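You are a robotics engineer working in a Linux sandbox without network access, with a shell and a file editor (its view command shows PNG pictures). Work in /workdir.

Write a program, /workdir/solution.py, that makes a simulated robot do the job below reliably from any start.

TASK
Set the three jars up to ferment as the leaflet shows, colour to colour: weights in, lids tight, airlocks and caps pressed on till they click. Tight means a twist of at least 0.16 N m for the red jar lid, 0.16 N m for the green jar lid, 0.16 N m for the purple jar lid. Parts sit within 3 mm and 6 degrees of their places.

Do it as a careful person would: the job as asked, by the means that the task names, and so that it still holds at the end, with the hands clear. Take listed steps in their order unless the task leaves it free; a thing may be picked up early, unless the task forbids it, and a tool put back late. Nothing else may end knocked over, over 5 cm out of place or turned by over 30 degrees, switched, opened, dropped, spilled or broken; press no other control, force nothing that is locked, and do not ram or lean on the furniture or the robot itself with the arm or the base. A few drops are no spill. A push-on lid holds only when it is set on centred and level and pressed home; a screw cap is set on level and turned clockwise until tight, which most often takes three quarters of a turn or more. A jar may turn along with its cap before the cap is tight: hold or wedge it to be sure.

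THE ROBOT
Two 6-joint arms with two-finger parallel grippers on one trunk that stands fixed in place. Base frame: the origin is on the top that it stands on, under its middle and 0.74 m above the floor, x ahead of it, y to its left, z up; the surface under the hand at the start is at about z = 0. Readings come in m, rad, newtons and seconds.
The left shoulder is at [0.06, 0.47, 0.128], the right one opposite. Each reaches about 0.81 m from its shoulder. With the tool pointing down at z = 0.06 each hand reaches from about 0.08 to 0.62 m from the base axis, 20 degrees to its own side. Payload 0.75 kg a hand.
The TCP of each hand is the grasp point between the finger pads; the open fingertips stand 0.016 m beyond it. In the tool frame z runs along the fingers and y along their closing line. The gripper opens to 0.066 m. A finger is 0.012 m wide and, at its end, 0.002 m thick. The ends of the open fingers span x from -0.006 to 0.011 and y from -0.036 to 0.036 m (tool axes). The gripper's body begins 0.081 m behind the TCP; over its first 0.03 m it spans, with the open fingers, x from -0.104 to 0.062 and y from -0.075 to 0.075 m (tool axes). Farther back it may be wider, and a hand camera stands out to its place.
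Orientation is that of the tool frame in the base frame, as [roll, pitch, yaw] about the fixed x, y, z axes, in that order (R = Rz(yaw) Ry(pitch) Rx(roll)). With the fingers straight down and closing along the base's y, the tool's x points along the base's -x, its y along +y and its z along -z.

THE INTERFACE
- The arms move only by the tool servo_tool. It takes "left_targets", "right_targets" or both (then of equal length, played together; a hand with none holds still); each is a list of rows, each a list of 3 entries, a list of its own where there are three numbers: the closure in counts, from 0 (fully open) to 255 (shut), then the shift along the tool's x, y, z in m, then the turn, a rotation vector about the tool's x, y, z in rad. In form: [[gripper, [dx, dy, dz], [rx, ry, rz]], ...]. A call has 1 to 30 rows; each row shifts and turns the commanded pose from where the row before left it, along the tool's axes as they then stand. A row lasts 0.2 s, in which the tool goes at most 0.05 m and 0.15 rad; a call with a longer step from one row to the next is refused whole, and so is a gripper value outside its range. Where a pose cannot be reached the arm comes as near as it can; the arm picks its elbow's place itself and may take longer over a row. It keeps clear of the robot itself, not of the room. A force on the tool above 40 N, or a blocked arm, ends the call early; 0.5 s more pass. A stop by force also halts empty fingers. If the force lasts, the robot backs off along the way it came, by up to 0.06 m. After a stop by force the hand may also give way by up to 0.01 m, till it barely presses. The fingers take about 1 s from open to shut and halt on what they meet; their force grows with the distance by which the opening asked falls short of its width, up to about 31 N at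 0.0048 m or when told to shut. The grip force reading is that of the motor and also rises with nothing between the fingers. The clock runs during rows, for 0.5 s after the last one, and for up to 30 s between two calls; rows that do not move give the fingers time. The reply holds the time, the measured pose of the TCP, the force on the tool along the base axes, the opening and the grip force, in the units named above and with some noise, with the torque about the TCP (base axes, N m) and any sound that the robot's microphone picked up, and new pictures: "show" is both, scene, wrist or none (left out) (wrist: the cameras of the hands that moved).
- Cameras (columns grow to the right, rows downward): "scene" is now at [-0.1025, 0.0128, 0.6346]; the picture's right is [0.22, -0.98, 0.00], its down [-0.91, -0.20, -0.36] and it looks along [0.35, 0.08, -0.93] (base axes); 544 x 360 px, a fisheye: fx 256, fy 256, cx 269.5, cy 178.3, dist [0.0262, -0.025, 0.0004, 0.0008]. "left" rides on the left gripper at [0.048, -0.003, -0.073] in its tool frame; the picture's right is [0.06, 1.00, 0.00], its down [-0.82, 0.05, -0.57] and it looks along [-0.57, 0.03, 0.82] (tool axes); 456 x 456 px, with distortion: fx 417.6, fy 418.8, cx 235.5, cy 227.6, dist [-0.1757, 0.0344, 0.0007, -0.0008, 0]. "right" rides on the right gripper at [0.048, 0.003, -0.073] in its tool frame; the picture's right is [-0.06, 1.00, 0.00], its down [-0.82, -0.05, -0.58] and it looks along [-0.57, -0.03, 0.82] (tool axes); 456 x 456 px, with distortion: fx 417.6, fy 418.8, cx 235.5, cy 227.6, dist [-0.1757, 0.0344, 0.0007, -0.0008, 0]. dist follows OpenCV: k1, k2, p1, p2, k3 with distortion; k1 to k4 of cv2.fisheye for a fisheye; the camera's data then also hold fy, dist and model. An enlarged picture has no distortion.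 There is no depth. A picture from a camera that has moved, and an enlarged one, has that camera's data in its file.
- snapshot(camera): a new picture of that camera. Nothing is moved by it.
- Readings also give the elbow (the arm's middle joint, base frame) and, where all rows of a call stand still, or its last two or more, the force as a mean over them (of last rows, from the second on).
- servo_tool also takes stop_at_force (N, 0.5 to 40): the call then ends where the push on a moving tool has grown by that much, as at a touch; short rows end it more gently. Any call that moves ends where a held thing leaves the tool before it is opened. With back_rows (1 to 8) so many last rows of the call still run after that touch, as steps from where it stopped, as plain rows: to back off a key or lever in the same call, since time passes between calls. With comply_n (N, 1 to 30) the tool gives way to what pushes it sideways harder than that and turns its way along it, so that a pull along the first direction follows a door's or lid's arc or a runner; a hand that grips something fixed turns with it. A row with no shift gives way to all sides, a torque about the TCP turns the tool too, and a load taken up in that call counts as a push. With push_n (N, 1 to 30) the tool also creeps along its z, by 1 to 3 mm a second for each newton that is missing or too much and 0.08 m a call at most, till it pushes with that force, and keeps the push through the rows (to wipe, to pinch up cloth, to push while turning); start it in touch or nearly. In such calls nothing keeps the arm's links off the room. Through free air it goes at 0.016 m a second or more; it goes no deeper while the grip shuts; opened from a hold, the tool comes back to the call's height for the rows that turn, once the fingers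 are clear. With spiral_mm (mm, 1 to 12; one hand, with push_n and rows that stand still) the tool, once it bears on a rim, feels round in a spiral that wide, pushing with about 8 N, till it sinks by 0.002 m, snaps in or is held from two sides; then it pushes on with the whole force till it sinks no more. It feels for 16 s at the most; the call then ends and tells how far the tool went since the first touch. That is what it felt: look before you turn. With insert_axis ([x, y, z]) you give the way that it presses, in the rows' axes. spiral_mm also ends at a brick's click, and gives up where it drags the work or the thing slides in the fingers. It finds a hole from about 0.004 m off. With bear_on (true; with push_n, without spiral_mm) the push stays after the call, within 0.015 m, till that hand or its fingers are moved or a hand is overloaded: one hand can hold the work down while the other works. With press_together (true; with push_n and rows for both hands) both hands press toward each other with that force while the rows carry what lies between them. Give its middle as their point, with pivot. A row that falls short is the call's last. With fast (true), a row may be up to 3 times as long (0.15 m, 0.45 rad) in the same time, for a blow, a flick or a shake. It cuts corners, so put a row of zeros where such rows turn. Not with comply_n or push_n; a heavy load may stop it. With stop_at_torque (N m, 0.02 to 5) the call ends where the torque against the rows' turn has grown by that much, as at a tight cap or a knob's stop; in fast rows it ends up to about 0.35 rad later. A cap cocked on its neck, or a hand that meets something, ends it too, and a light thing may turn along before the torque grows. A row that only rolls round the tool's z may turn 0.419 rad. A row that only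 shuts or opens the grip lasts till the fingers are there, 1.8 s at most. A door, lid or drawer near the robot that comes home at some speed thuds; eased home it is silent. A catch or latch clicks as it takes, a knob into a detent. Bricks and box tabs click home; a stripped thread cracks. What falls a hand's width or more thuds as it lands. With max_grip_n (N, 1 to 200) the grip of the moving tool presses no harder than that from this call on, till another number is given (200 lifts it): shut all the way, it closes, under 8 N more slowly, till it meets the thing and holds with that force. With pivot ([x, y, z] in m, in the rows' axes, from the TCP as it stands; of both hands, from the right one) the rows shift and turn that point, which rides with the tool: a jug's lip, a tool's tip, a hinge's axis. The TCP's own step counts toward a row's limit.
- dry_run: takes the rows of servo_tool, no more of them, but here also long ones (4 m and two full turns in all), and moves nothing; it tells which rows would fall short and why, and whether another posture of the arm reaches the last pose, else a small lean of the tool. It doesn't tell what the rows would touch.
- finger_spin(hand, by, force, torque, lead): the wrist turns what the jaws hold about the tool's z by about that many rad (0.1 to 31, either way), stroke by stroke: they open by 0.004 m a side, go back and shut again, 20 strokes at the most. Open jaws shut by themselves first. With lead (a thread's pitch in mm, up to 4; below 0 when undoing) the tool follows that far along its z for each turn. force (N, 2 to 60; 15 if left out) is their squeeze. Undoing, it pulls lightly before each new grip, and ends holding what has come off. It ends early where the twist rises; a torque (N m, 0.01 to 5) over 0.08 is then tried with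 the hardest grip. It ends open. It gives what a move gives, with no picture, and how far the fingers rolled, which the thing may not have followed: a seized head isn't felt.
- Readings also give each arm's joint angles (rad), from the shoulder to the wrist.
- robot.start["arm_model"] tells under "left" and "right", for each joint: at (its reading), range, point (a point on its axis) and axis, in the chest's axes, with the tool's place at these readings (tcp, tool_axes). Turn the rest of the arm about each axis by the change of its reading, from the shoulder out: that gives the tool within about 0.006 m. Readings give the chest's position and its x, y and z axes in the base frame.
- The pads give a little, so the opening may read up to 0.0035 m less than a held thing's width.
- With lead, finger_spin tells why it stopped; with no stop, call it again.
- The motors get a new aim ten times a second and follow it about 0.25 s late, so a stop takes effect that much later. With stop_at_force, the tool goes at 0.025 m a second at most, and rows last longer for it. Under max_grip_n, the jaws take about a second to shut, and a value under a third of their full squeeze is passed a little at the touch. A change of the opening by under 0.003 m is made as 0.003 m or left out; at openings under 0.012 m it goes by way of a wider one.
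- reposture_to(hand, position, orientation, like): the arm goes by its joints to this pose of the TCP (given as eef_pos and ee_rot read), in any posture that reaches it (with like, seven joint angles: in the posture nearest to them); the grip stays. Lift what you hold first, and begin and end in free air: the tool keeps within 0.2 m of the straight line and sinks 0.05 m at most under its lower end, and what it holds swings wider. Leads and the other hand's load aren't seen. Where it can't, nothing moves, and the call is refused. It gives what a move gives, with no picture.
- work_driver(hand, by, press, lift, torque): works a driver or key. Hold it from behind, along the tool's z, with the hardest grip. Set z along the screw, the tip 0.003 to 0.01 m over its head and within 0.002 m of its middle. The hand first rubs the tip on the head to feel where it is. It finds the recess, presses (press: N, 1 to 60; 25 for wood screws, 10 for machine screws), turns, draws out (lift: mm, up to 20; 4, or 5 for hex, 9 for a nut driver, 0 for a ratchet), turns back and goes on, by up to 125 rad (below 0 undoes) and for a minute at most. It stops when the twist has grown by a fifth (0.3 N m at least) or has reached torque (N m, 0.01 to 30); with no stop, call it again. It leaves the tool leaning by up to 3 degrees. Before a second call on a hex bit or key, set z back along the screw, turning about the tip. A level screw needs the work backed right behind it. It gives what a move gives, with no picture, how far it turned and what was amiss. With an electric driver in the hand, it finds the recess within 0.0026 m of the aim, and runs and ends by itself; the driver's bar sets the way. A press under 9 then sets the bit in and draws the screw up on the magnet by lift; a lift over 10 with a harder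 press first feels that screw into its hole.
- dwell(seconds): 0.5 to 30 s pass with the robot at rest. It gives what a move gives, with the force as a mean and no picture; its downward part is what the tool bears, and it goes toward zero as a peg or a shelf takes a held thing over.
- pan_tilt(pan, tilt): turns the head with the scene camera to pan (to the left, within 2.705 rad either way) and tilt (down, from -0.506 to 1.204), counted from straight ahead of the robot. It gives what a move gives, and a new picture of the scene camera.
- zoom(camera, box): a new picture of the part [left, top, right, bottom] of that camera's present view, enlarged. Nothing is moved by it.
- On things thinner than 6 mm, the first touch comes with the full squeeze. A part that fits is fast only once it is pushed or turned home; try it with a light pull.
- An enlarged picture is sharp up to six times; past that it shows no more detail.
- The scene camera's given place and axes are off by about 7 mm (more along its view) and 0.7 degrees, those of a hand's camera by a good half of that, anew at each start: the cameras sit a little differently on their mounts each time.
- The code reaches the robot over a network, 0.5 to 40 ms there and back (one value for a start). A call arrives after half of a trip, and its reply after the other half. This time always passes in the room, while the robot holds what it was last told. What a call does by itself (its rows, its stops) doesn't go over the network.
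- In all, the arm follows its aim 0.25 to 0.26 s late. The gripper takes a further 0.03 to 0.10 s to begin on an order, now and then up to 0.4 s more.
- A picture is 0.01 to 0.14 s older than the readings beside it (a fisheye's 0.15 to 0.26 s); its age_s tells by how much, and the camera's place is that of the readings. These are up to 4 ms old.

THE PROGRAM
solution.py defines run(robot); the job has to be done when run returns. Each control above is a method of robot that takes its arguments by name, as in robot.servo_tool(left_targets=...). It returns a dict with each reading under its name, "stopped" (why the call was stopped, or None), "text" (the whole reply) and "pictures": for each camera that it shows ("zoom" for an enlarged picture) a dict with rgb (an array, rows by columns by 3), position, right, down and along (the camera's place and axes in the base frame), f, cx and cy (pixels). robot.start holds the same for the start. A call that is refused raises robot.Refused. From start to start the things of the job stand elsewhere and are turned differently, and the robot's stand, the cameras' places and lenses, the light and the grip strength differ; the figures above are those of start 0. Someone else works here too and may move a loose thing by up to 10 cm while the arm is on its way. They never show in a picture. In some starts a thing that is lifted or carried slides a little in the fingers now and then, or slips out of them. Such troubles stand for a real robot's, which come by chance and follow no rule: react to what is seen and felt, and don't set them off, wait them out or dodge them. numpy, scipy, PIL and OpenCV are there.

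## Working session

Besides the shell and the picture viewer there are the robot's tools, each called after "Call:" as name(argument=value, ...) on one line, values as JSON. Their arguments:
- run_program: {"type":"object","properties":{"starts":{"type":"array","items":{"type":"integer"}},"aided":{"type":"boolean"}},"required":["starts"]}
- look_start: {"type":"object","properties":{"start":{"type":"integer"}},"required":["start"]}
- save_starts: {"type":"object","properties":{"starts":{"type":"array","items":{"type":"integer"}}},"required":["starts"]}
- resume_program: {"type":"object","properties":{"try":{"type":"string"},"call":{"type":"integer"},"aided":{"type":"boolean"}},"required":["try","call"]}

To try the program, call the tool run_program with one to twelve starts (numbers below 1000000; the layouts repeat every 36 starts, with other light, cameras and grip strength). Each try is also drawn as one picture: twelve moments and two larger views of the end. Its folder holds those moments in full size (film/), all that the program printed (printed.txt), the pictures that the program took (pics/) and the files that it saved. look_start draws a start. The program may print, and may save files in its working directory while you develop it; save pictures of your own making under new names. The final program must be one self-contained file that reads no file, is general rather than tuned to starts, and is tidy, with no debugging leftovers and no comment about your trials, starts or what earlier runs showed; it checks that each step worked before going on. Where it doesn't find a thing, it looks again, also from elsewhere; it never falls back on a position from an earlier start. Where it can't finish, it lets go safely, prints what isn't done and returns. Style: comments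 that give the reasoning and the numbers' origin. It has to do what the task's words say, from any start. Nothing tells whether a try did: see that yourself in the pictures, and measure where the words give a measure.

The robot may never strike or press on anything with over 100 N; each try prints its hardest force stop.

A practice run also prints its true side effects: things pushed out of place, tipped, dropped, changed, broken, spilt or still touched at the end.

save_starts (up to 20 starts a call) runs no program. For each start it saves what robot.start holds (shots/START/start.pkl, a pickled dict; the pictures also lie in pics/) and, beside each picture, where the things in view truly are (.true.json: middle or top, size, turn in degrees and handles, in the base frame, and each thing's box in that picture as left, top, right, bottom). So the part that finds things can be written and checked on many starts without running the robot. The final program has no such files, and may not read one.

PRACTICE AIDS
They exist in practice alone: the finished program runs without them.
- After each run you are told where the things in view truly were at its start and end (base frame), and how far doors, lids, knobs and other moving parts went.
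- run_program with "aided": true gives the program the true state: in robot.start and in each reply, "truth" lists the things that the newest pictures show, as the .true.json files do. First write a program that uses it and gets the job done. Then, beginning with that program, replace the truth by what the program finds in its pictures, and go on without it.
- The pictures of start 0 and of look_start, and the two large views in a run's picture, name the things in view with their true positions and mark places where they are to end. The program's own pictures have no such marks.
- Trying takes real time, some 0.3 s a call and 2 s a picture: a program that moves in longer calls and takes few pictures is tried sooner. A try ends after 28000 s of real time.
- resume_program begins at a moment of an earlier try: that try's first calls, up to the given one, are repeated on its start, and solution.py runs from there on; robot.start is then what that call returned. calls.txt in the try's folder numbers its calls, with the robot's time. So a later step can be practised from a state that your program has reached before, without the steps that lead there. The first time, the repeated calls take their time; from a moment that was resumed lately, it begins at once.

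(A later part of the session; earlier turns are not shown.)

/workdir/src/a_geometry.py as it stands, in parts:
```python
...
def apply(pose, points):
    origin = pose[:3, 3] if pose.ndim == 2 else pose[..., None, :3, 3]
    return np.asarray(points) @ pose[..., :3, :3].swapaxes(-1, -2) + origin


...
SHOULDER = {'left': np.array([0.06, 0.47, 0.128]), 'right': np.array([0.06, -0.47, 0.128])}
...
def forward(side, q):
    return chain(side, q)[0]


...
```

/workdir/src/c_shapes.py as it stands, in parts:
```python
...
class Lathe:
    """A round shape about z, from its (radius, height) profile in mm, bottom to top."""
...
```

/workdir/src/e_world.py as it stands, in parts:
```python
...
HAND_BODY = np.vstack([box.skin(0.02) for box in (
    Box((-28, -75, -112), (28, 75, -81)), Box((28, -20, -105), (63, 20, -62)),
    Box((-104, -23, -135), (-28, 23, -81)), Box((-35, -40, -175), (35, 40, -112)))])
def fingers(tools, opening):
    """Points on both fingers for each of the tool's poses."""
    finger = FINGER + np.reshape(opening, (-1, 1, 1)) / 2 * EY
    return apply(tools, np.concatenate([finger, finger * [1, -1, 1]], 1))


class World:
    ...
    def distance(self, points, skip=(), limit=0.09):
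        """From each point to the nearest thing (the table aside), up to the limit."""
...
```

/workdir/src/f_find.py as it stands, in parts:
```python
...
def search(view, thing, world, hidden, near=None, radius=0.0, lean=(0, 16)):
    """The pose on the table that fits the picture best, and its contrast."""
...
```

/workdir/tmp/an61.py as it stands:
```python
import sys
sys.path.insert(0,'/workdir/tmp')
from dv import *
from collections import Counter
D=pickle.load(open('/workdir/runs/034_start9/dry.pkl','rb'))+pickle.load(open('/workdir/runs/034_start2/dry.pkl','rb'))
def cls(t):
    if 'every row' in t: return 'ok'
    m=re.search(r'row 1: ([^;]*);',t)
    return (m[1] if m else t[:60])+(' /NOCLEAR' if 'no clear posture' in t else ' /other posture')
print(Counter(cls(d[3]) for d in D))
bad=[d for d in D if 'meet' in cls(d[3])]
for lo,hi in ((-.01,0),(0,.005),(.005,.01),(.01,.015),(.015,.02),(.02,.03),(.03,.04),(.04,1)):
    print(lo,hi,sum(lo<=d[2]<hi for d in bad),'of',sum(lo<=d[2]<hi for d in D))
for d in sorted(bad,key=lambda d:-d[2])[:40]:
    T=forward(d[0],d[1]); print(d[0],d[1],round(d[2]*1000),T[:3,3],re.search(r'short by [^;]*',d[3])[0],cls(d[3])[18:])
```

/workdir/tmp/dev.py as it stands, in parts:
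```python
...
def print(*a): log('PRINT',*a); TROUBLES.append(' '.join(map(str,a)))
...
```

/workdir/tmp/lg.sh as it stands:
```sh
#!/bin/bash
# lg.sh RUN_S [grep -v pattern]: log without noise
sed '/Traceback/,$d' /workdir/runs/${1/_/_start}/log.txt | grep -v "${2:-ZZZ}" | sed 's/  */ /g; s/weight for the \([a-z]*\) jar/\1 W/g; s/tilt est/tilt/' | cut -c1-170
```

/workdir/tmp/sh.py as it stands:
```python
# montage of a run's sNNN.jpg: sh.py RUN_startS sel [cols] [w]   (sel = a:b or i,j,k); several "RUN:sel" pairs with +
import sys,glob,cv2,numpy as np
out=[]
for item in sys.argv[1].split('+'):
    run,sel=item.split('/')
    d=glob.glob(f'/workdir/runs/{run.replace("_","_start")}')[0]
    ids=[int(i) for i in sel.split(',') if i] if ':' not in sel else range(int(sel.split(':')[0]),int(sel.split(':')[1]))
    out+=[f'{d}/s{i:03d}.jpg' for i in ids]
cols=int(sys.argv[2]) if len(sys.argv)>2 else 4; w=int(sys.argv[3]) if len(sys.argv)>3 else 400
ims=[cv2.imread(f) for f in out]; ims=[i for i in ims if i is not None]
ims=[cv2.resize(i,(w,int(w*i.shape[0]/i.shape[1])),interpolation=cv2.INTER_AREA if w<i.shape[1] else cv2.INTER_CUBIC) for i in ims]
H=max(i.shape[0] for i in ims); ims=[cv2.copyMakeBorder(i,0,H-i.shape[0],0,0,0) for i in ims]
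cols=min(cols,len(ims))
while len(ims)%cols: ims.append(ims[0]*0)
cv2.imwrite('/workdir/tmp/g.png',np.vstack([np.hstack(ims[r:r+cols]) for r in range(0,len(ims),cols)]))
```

```bash
cd /workdir && cat > tmp/an66.py <<'EOF'
import sys,glob,re
from collections import defaultdict
R=defaultdict(list)
for d in sorted(sum([glob.glob(f'/workdir/runs/{r}_*') for r in sys.argv[1].split()],[])):
    L=open(d+'/log.txt').read().splitlines()
    for i,l in enumerate(L):
        if 'lined up' in l:
            m=re.search(r'hold (weight|\w+ \w+)',L[i-1]); kind=m[1].split()[-1]; n=1
            for x in L[i+1:]:
                if ' hold ' in x: n+=1
                elif 'lower' not in x and 'reply' not in x: break
            R[kind].append((n,d.split('/')[-1].replace('start','')+':'+m[1][0]))
for k,v in R.items(): print(k,len(v),[x for x in v if x[0]>1])
EOF
python tmp/an66.py "031 032"; tmp/lg.sh 032_12 | sed -n '/fit green lid/,/fit purple lid/p' | head -50;  tmp/lg.sh 032_16 | sed -n '/fit red lid/,/fit green lid/p' | head -50
```

```text
jar 53 [(2, '031_12:p'), (2, '031_12:g'), (2, '031_17:p'), (2, '032_2:r'), (2, '032_24:g'), (3, '032_24:r')]
weight 53 [(3, '031_13:w'), (2, '032_24:w')]
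lid 51 [(2, '031_1:p'), (12, '032_24:r'), (2, '032_26:p'), (5, '032_9:g')]
airlock 39 [(3, '031_1:g'), (7, '031_15:r'), (2, '031_16:g'), (2, '031_9:g')]
cap 37 [(5, '031_15:g'), (2, '031_16:g'), (2, '031_7:p')]
[407 684] ======== fit green lid (state 407) cpu 79
[416 688] changed: red jar lid [290.9 102.6 118. ] tilt 0 from [ 86.9 -278. 11. ]
[416 688] survey 0.1s 9 of 9 
[416 688] pick green lid left tilt 0 open 66 h 11 cost 1.2 cpu 80
[418 697] sight green lid chg [0.7 0.5 0.4] at [406.4 66.7 10.4] true-est [-0.4 0.2 0.6] tilt 0 true 0 s48
[427 707] hold green lid w=53.9 sc 0.87 chg [ 0.5 0.3 -0.2] [ 0.4 0.3 -0. ] at [408.8 64.9 28. ] true-est [-0.9 -0. 1. ] tilt 1 true 0 s49
[429 713] hold green lid w=53.9 sc 0.82 chg [-0.3 -0.9 0.1] [ 0. -0.1 0. ] at [290.7 -3.9 138.7] true-est [-0.5 0.4 0.3] tilt 1 true 1 s50
[432 716] hold green lid w=53.9 sc 0.82 chg [ 0.3 0.1 -0. ] [-0.1 0. 0. ] at [290.7 -2.4 137.7] true-est [-0.5 -0. 0.3] tilt 0 true 0 s51
[432 716] lined up [0. 0. 0.]
[437 721] lower to 2.5 off [-0.2 0.5 6.5] [ 0.1 0.1 -0.3] F [ 5. -7. 18.] Tz -0.07 w 53.9
[437 721] twist 108 off [-0.2 0.5 8. ] [ 0.1 0.1 -0.3] F [ 5. -7. 18.] Tz -0.07 w 53.9
[439 729] -> False turned 108 q2 0.91 off [-0.5 -0. 7. ] [ -0. 0.1 -108.1] F [-5. 8. 3.] Tz 0.08 w 53.9
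[447 745] twist 312 off [-0.1 -0.2 2.5] [ -0. 0.4 -156.1] F [-5. 10. 1.] Tz -0.02 w 53.6
[451 766] -> False turned 420 q2 0.93 off [-0.4 0.8 0.4] [ 0.2 0.4 -108.2] F [-12. 19. -12.] Tz 0.05 w 53.6
[458 782] twist 312 off [-0.5 -0.9 3. ] [ 0.1 -0.1 -156.4] F [ 3. -4. 0.] Tz -0.02 w 53.6
[459 790] reply: ['stopped in row 24 (left hand): the torque grew by the amount asked; the commanded pose is now the measured one']
[460 791] -> True turned 497 q2 0.92 off [-1.6 -0.2 2.2] [ 0.3 0.1 126.2] F [ 0. 1. -0.] Tz -0.04 w 53.6
[472 805] proof False turned 497 off [-0.8 -0.5 1.9] [ 0.3 0.1 117.5] F [-6. 8. 0.] Tz 0.08 w 53.6
[472 805] twist 222 off [-0.8 -0.5 1.9] [ 0.3 0.1 117.5] F [-6. 8. 0.] Tz 0.08 w 53.6
[474 816] reply: ['stopped in row 22 (left hand): the held thing left the tool; the commanded pose is now the measured one']
[475 817] -> True turned 640 q2 0.95 off [24.4 16.3 1.8] [ 1.9 -1.4 -25.2] F [ 1. -1. 1.] Tz 0.02 w 0.0
[475 817] PRINT green lid: the fingers slipped off the green lid
[475 817] let go green lid off [24.4 16.3 0.3] [ 2.8 1. -135.2] F [ 1. -1. 1.] Tz 0.02 w 0.0
[486 826] changed: glass weight [292.2 -12.4 108. ] tilt 6 
[486 826] changed: jar of pickles [290.2 -6.4 68. ] tilt 6 from [290.1 -1.4 65. ]
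[486 826] changed: green jar lid [291.2 -11.4 120. ] tilt 6 from [406. 66.9 11. ]
[486 826] survey 0.1s 8 of 8 
[486 826] pick green lid right tilt 0 open 66 h 11 cost 0.6 cpu 84
[488 834] sight green lid chg [ 1.7 -6.1 0.9] at [292.9 -8.5 117.9] true-est [-1.7 -2.9 2.1] tilt 2 true 6 s52
[497 845] twist 156 off [ 2.1 -5.9 1.5] [ 0.2 -1.4 -0. ] F [ -5. -10. -0.] Tz -0.02 w 54.8
[498 846] reply: ['stopped in row 3 (right hand): the torque grew by the amount asked; the commanded pose is now the measured one']
[499 846] -> True turned 641 q2 0.98 off [ 2.5 -3.4 0.9] [ 0.3 -1.3 -1.1] F [4. 6. 0.] Tz -0.01 w 54.8
[503 851] proof True turned 641 off [ 2.2 -3.1 1.1] [ 0.1 -1.7 -1.3] F [ -6. -12. -3.] Tz 0.08 w 54.8
[503 851] let go green lid off [ 2.2 -3.1 0.3] [-0.7 -1.6 58.2] F [ -6. -12. -3.] Tz 0.08 w 54.8
[507 856] confirm green lid True [0.5 1.2 1.6] [-0.1 0.5] at [291.2 -2.4 117. ] true-est [-1. 1. 1.] tilt 0 true 0 turned 641 s53
[507 856] ======== fit purple lid (state 507) cpu 85
[297 518] ======== fit red lid (state 297) cpu 84
[306 528] changed: glass weight [294.5 174.1 106. ] tilt 0 
[306 528] survey 0.1s 10 of 10 
[306 528] detour red lid to [120. 20. 10.]
[306 528] pick red lid right tilt 0 open 66 h 11 cost 0.6 cpu 86
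[308 538] sight red lid chg [ 1.1 -2.7 0.9] at [422. -82.9 10.9] true-est [-0.8 -0.2 0.1] tilt 0 true 0 s37
[315 546] hold red lid w=55.2 sc 0.85 chg [ 0.1 -0.4 1.2] [ 0.5 0.1 -0. ] at [421.9 -83.1 21.7] true-est [-0.7 1. 0.3] tilt 0 true 1 s38
[317 553] hold red lid w=55.2 sc 0.84 chg [ 0.2 0.6 -0.2] [ 0.2 0.1 -0. ] at [120.1 19.7 28.2] true-est [-1. 1. 0.8] tilt 0 true 0 s39
[322 558] lower to -2.0 off [0.8 0.8 0.1] [ 0.3 -0.2 0.1] F [1. 3. 7.] Tz -0.01 w 55.2
[322 558] let go red lid off [0.8 0.8 0.1] [ 0.3 -0.2 0.1] F [1. 3. 7.] Tz -0.01 w 55.2
[325 568] pick red lid left tilt 0 open 66 h 11 cost 0.3 cpu 88
[328 576] sight red lid chg [-0.3 0.2 0.2] at [119.7 20.2 10.2] true-est [0.4 1.5 0.8] tilt 0 true 0 cap:2 s40
[338 587] hold red lid w=54.9 sc 0.86 chg [-0.6 0. 0.6] [-0.1 0.5 0. ] at [118.9 20.9 23.4] true-est [0.2 1.8 0.6] tilt 0 true 0 s41
[340 593] hold red lid w=54.9 sc 0.84 chg [-0.3 0.3 -0.1] [-0. -0.1 -0. ] at [295.4 175.5 131.1] true-est [-0.9 0.6 -0.1] tilt 0 true 0 s42
[343 595] hold red lid w=54.9 sc 0.86 chg [ 0. 0.2 -0.2] [-0. -0.1 0. ] at [296.2 174.2 137.1] true-est [-0.7 0.8 -0.1] tilt 0 true 0 s43
[343 595] lined up [0. 0. 0.]
[345 598] lower to 2.5 off [0.4 0.3 6.5] [-0.1 -0.1 0.1] F [ 3. -4. 18.] Tz 0.02 w 54.9
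[345 598] twist 162 off [0.4 0.3 8. ] [-0.1 -0.1 0.1] F [ 3. -4. 18.] Tz 0.02 w 54.9
[347 609] -> False turned 161 q2 1.69 off [-1.8 0.8 6.7] [ -0.5 0. -161.2] F [-8. 8. -4.] Tz 0.16 w 54.9
[354 625] twist 312 off [-0.5 -0.2 6.1] [ 0.3 0.3 150.9] F [ 4. -8. 0.] Tz 0.04 w 54.6
[358 648] -> False turned 473 q2 1.70 off [-2. 1.5 2.6] [ -0.3 -0. -161.2] F [-7. 6. 0.] Tz 0.09 w 54.6
[366 664] twist 312 off [-0.4 -0. 5.1] [ 0.3 -0.2 150.9] F [-1. 1. -0.] Tz 0.01 w 54.9
[368 675] reply: ['stopped in row 11 (left hand): the torque grew by the amount asked; the commanded pose is now the measured one']
[369 676] -> True turned 584 q2 1.71 off [-6.8 1.1 6.1] [ 0.7 0.8 40.7] F [-2. 4. -2.] Tz -0.06 w 47.6
[369 676] PRINT red lid: the fingers slipped off the red lid
[369 676] let go red lid off [-6.8 1.1 4.2] [ 0.3 1. -9.3] F [-2. 4. -2.] Tz -0.06 w 47.6
[380 682] changed: glass weight [296.5 172.1 106. ] tilt 0 
[380 682] changed: red jar lid [295.5 174.1 118. ] tilt 0 from [421.1 -83.1 11. ]
[380 682] survey 0.1s 9 of 9 
[380 682] pick red lid left tilt 0 open 66 h 11 cost 1.3 cpu 91
[382 689] sight red lid chg [ 0.9 -0.8 0.6] at [296.4 173.3 117.9] true-est [-0.9 0.8 0.1] tilt 0 true 0 s44
[386 695] twist 150 off [ 0.5 -1.1 1.8] [0. 0.6 0. ] F [ 1. -1. 10.] Tz 0.11 w 53.8
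[387 696] reply: ['stopped in row 4 (left hand): the torque grew by the amount asked; the commanded pose is now the measured one']
[388 697] -> True turned 587 q2 1.71 off [ 0.4 -1. 1.9] [-0.2 0.3 -3.6] F [ 1. -1. -1.] Tz -0.03 w 53.8
[393 703] proof True turned 587 off [ 0.4 -0.9 1.9] [-0.2 0.3 -4.3] F [-2. 1. -4.] Tz 0.00 w 53.8
[393 703] let go red lid off [ 0.4 -0.9 0.4] [ -0.4 0.2 -64.4] F [-2. 1. -4.] Tz 0.00 w 53.8
[397 708] confirm red lid True [ 0.5 -0.6 1. ] [0.4 0.3] at [295.5 174.1 117. ] true-est [0. 0. 1.] tilt 0 true 0 turned 587 s45
[397 708] ======== fit green lid (state 397) cpu 92
```

```bash
cd /workdir && tmp/lg.sh 032_12 | grep -n "purple airlock" | head -40; tmp/lg.sh 032_24 | grep -B4 -A3 -E "PRINT (green|purple) airlock" | head -50; tmp/lg.sh 032_13 | grep -B4 -A6 "PRINT" | head -30
```

```text
6:[77 173] sight purple airlock chg [ 1. 0.7 -0.7] at [ 421.1 -398.2 15.3] true-est [-0.9 -0.9 0.7] tilt 89 true 90 block:1 cap:1 s6
243:[704 1184] ======== fit purple airlock (state 704) cpu 123
246:[714 1192] detour purple airlock to [ 460. -460. 16.]
247:[714 1192] pick purple airlock right tilt -90 open 26 h 13 cost 1.7 cpu 125
248:[718 1201] sight purple airlock chg [ 0.7 0.5 -0.2] at [ 421.9 -397.7 15.7] true-est [-1.6 -1.4 0.3] tilt 89 true 90 block:2 cap:2 s84
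249:[728 1214] hold purple airlock w=16.8 sc 0.77 chg [-0.9 -0.7 0.3] [ 0. -0.4 -0.8] at [ 423.8 -398.9 29.1] true-est [-1.5 -2.2 0.9] tilt 90 true 91 s85
250:[730 1217] hold purple airlock w=16.8 sc 0.77 chg [0. 0.1 0.5] [-0. 0.1 -0.1] at [ 460.1 -459. 32. ] true-est [-1.7 -2. 1. ] tilt 90 true 91 s86
252:[732 1220] let go purple airlock off [ 0.2 -0.5 -0.8] [ 0. -0.3 0.2] F [2. 0. 6.] Tz -0.08 w 16.8
253:[734 1224] pick purple airlock right tilt -52 open 45 h 49 cost 0.7 cpu 128
254:[738 1230] sight purple airlock chg [12.4 26.4 -2.2] at [ 472.4 -433.6 13.8] true-est [-10.9 -30.3 2.2] tilt 67 true 90 block:2 s88
255:[742 1236] sight purple airlock chg [ -9.2 -28.5 -6. ] at [ 463.2 -462.1 14.4] true-est [-1.7 -1.8 1.6] tilt 90 true 90 s90
256:[746 1242] sight purple airlock chg [-4.6 5.8 -0.8] at [ 458.5 -456.3 14.9] true-est [ 2.9 -7.7 1.1] tilt 73 true 90 block:2 s92
257:[746 1242] PRINT purple airlock: the purple airlock seems to be somewhere else at each look
258:[756 1250] changed: purple airlock [ 461.5 -464. 16. ] tilt 90 from [ 420.3 -399.1 16. ]
260:[756 1250] pick purple airlock right tilt -52 open 45 h 49 cost 0.7 cpu 135
261:[760 1260] sight LOST purple airlock at [ 460.7 -463.8 16. ] true-est [-24. -60.2 -0. ] tilt 90 true 90 s94
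262:[760 1260] PRINT purple airlock: the purple airlock is not where it was
263:[770 1268] changed: purple airlock [ 436.6 -524. 16. ] tilt 90 from [ 461.5 -464. 16. ]
265:[770 1268] pick purple airlock right tilt -52 open 45 h 49 cost 0.7 cpu 139
266:[774 1277] sight LOST purple airlock at [ 435.9 -523.7 16. ] true-est [ 0.7 -0.3 -0. ] tilt 90 true 90 s96
267:[774 1277] PRINT purple airlock: the purple airlock is not where it was
269:[784 1287] pick purple airlock right tilt -52 open 45 h 49 cost 0.7 cpu 145
270:[788 1297] sight LOST purple airlock at [ 435.9 -523.8 16. ] true-est [ 0.8 -0.3 -0. ] tilt 90 true 90 s98
271:[788 1297] PRINT purple airlock: the purple airlock is not where it was
273:[798 1307] pick purple airlock right tilt -52 open 45 h 49 cost 0.7 cpu 151
274:[802 1316] sight LOST purple airlock at [ 436. -523.7 16. ] true-est [ 0.7 -0.3 -0. ] tilt 90 true 90 s100
275:[802 1316] PRINT purple airlock: the purple airlock is not where it was
277:[812 1327] pick purple airlock right tilt -52 open 45 h 49 cost 0.7 cpu 158
278:[816 1337] sight LOST purple airlock at [ 436. -523.7 16. ] true-est [ 0.7 -0.3 -0. ] tilt 90 true 90 s102
279:[816 1337] PRINT purple airlock: the purple airlock is not where it was
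281:[826 1346] pick purple airlock right tilt -52 open 45 h 49 cost 0.7 cpu 165
282:[830 1356] sight LOST purple airlock at [ 435.8 -523.8 16. ] true-est [ 0.8 -0.2 -0. ] tilt 90 true 90 s104
283:[830 1356] PRINT purple airlock: the purple airlock is not where it was
317:[912 1471] PRINT Not done: purple airlock, purple cap
330:[920 1471] END purple airlock [ 144.2 -417.6 -144. ] 90
334:[920 1471] SUMMARY calls 920 pics 324 cpu 180 MB 327 troubles 8 | Not done: purple airlock, purple cap | pA[ 144 -418 -144] pC[ 121 -35 -191]
[722 1167] pick green airlock left tilt -60 open 45 h 49 cost 0.8 cpu 113
[726 1176] sight green airlock chg [37. 7.8 -4. ] at [237. 7.8 12. ] true-est [-35.5 -0.1 4. ] tilt 70 true 90 s100
[730 1187] sight green airlock chg [-23.4 -0.2 -5. ] at [213.7 7.6 13.7] true-est [-12.1 0.1 2.3] tilt 76 true 90 s102
[734 1194] sight green airlock chg [-12.6 2.5 1.5] at [201. 10.1 17.9] true-est [ 0.5 -2.4 -1.9] tilt 90 true 90 s104
[734 1194] PRINT green airlock: the green airlock seems to be somewhere else at each look
[744 1203] changed: green airlock [201.5 7.7 16. ] tilt 90 from [242.6 -82.2 16. ]
[744 1203] survey 0.3s 7 of 8 s105 
 BAD red lid (0.00) no pose true [335.3 201.8 124. ]
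--
[807 1297] lower to -2.0 off [-0. 0.2 -1.8] [-0.1 0.1 -0. ] F [3. 4. 8.] Tz 0.12 w 17.0
[807 1297] let go purple airlock off [-0. 0.2 -1.8] [-0.1 0.1 -0. ] F [3. 4. 8.] Tz 0.12 w 17.0
[809 1300] pick purple airlock right tilt -52 open 45 h 49 cost 0.9 cpu 135
[814 1311] sight LOST purple airlock at [ 280. -140. 16.] true-est [-4.3 -1.2 0. ] tilt 90 true 90 s118
[814 1311] PRINT purple airlock: the purple airlock is not where it was
[824 1322] changed: purple airlock [ 275.7 -141.2 16. ] tilt 90 from [390.6 -86.1 16. ]
[824 1322] survey 1.7s 6 of 7 s119 
 BAD red lid (0.00) no pose true [335.3 201.8 124. ]
[273 484] changed: glass weight [341.5 99.3 106. ] tilt 0 
[273 484] survey 0.8s 11 of 11 
[273 484] pick red W left tilt 0 open 28 h 20 cost 0.1 cpu 71
[275 491] sight LOST red W at [467.1 565. 12. ] true-est [-89.6 -45.6 0. ] tilt 0 true 0 s35
[275 491] PRINT red W: the red W is not where it was
[285 496] changed: glass weight [377.5 519.4 12. ] tilt 0 
[285 496] survey 0.8s 11 of 11 
[285 496] pick red W left tilt 0 open 28 h 20 cost 0.1 cpu 73
[287 502] sight red W chg [ 2.6 1.3 -1.5] at [379.6 520.8 10.5] true-est [-2.1 -1.4 1.5] tilt 0 true 0 s36
[297 512] hold red W w=12.5 sc 0.80 chg [ 1.6 0.1 -0.1] [0.6 0.6 0. ] at [377.9 520.8 22.8] true-est [-1.4 -1.4 0.2] tilt 1 true 0 s37
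[299 518] hold red W w=12.5 sc 0.82 chg [-0.3 0.1 0.7] [0.1 0.3 0. ] at [344.4 204.6 133.6] true-est [-2.1 -0.3 0.4] tilt 0 true 1 s38
--
[785 1338] reply: ['heard: snap']
[785 1338] bear 9 off [-2.8 -1.6 -0.1] [-0.5 0.2 0.5] F [ 2. 6. 16.] Tz -0.03 w 37.2
[786 1339] let go purple cap off [-2.6 -2. 0.2] [-0.6 0.3 60.8] F [ 6. 10. 4.] Tz 0.04 w 37.2
[790 1344] confirm purple cap True [-2.7 0.3 0.8] [-1. -0.2] at [343.7 -5.7 197.5] true-est [ 0. -0. 0.5] tilt 0 true 0 turned 0 s104
[791 1349] PRINT All three jars are set up.
[799 1349] changed: purple airlock cap [343.7 -5.7 198. ] tilt 0 from [ 100.1 -141.2 7. ]
[799 1349] END red jar [ 0. -0. 0.] 0
[799 1349] END green jar [0. 0. 0.] 0
[799 1349] END purple jar [ 0. -0. 0.] 0
[799 1349] END red W [-1. -1. -0.] 0
[799 1349] END green W [ 0. 0. -0.] 0
```

```bash
cd /workdir && python tmp/sh.py 032_12/87,88,90,92,95,96+032_24/99,100,102,104,117,118 4 400
```

```text
(no output)
```

View /workdir/tmp/g.png

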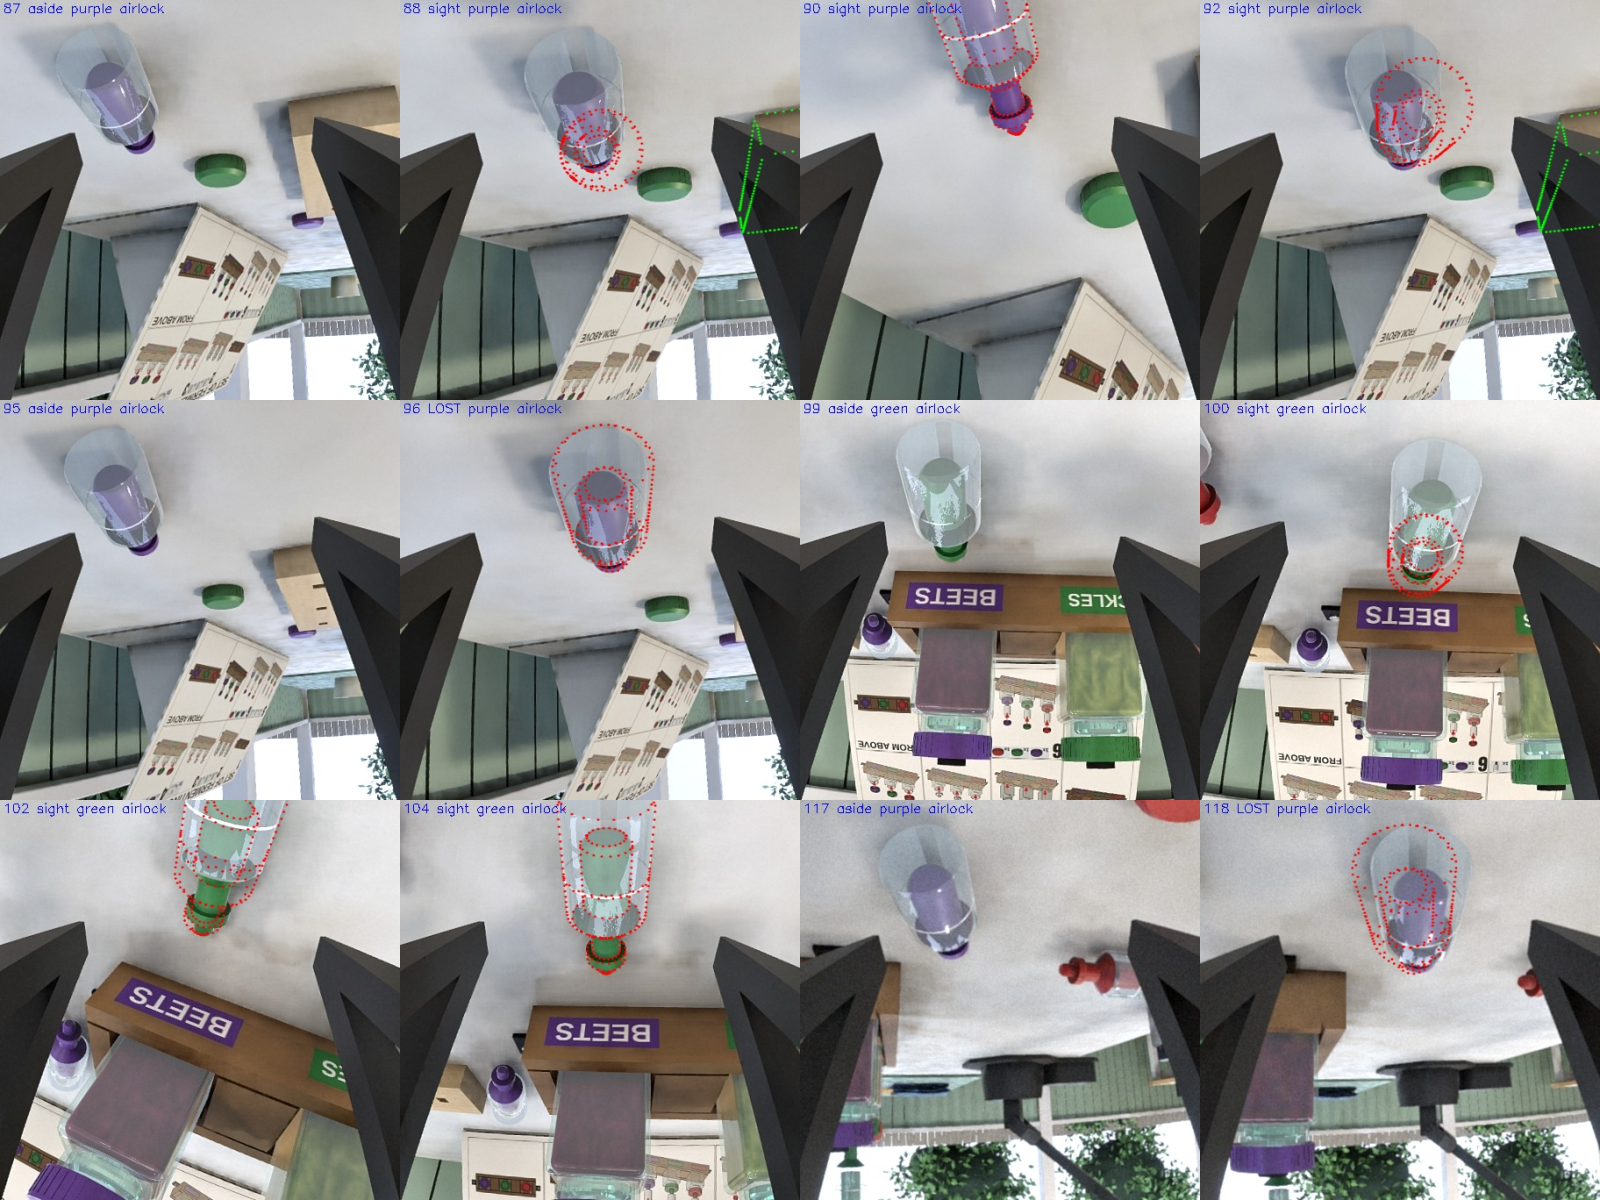

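```bash
cd /workdir && cat tmp/ed.py; cat > tmp/an62.py <<'EOF'
exec(open('/workdir/tmp/an61.py').read().split("print(Counter")[0])
S=[d for d in D if not('meet' in d[3] and 'no clear' not in d[3]) and ('meet' in d[3] or 'every row' in d[3])]
y=np.array(['meet' in d[3] for d in S])
P=[];
for d in S:
    T=forward(d[0],d[1]); pts=np.vstack([fingers(T[None],0.066)[0],apply(T,HAND_BODY)]); P.append(pts-SHOULDER[d[0]]*[1,1,0])
P=np.array(P); own=np.hypot(P[...,0],P[...,1]).min(1)<0.16
for prof in (((105,0),(105,60),(70,80),(70,170)),((125,0),(125,88),(84,88),(84,172)),((124,0),(124,80),(84,105),(84,170)),((122,0),(122,90),(82,100),(82,168))):
    c=Lathe(*prof).distance(P[own].reshape(-1,3)).reshape(own.sum(),-1).min(1)*1000
    print(prof,np.sort(c[y[own]])[-8:],[(c[~y[own]]<t).sum() for t in (0,3,6)])
EOF
python tmp/an62.py
```

```text
def sub(fn, old, new):
    s=open(fn).read(); assert s.count(old)==1,(fn,old,s.count(old)); open(fn,'w').write(s.replace(old,new))
def between(fn, a, b, new):
    s=open(fn).read(); assert s.count(a)==1,(fn,a,s.count(a)); i=s.index(a); j=s.index(b,i) if b else len(s); open(fn,'w').write(s[:i]+new+s[j:])
A,B,C,D,W,F,G,H,I,J,K=['/workdir/src/'+n+'.py' for n in 'a_geometry b_view c_shapes d_arm e_world f_find g_route h_plan i_hands j_fit k_job'.split()]
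V='/workdir/tmp/dev.py'
((105, 0), (105, 60), (70, 80), (70, 170)) [15.61 16.6  17.06 17.31 17.69 18.07 21.17 23.18] [np.int64(77), np.int64(108), np.int64(150)]
((125, 0), (125, 88), (84, 88), (84, 172)) [-3.91 -3.29 -2.69 -2.63 -1.24 -0.14  0.77  3.83] [np.int64(222), np.int64(267), np.int64(302)]
((124, 0), (124, 80), (84, 105), (84, 170)) [-4.02 -3.91 -1.69 -0.63  0.76  1.86  2.77  5.83] [np.int64(200), np.int64(244), np.int64(279)]
((122, 0), (122, 90), (82, 100), (82, 168)) [-5.03 -1.91  0.31  1.37  2.76  3.86  4.77  7.83] [np.int64(189), np.int64(227), np.int64(270)]
```

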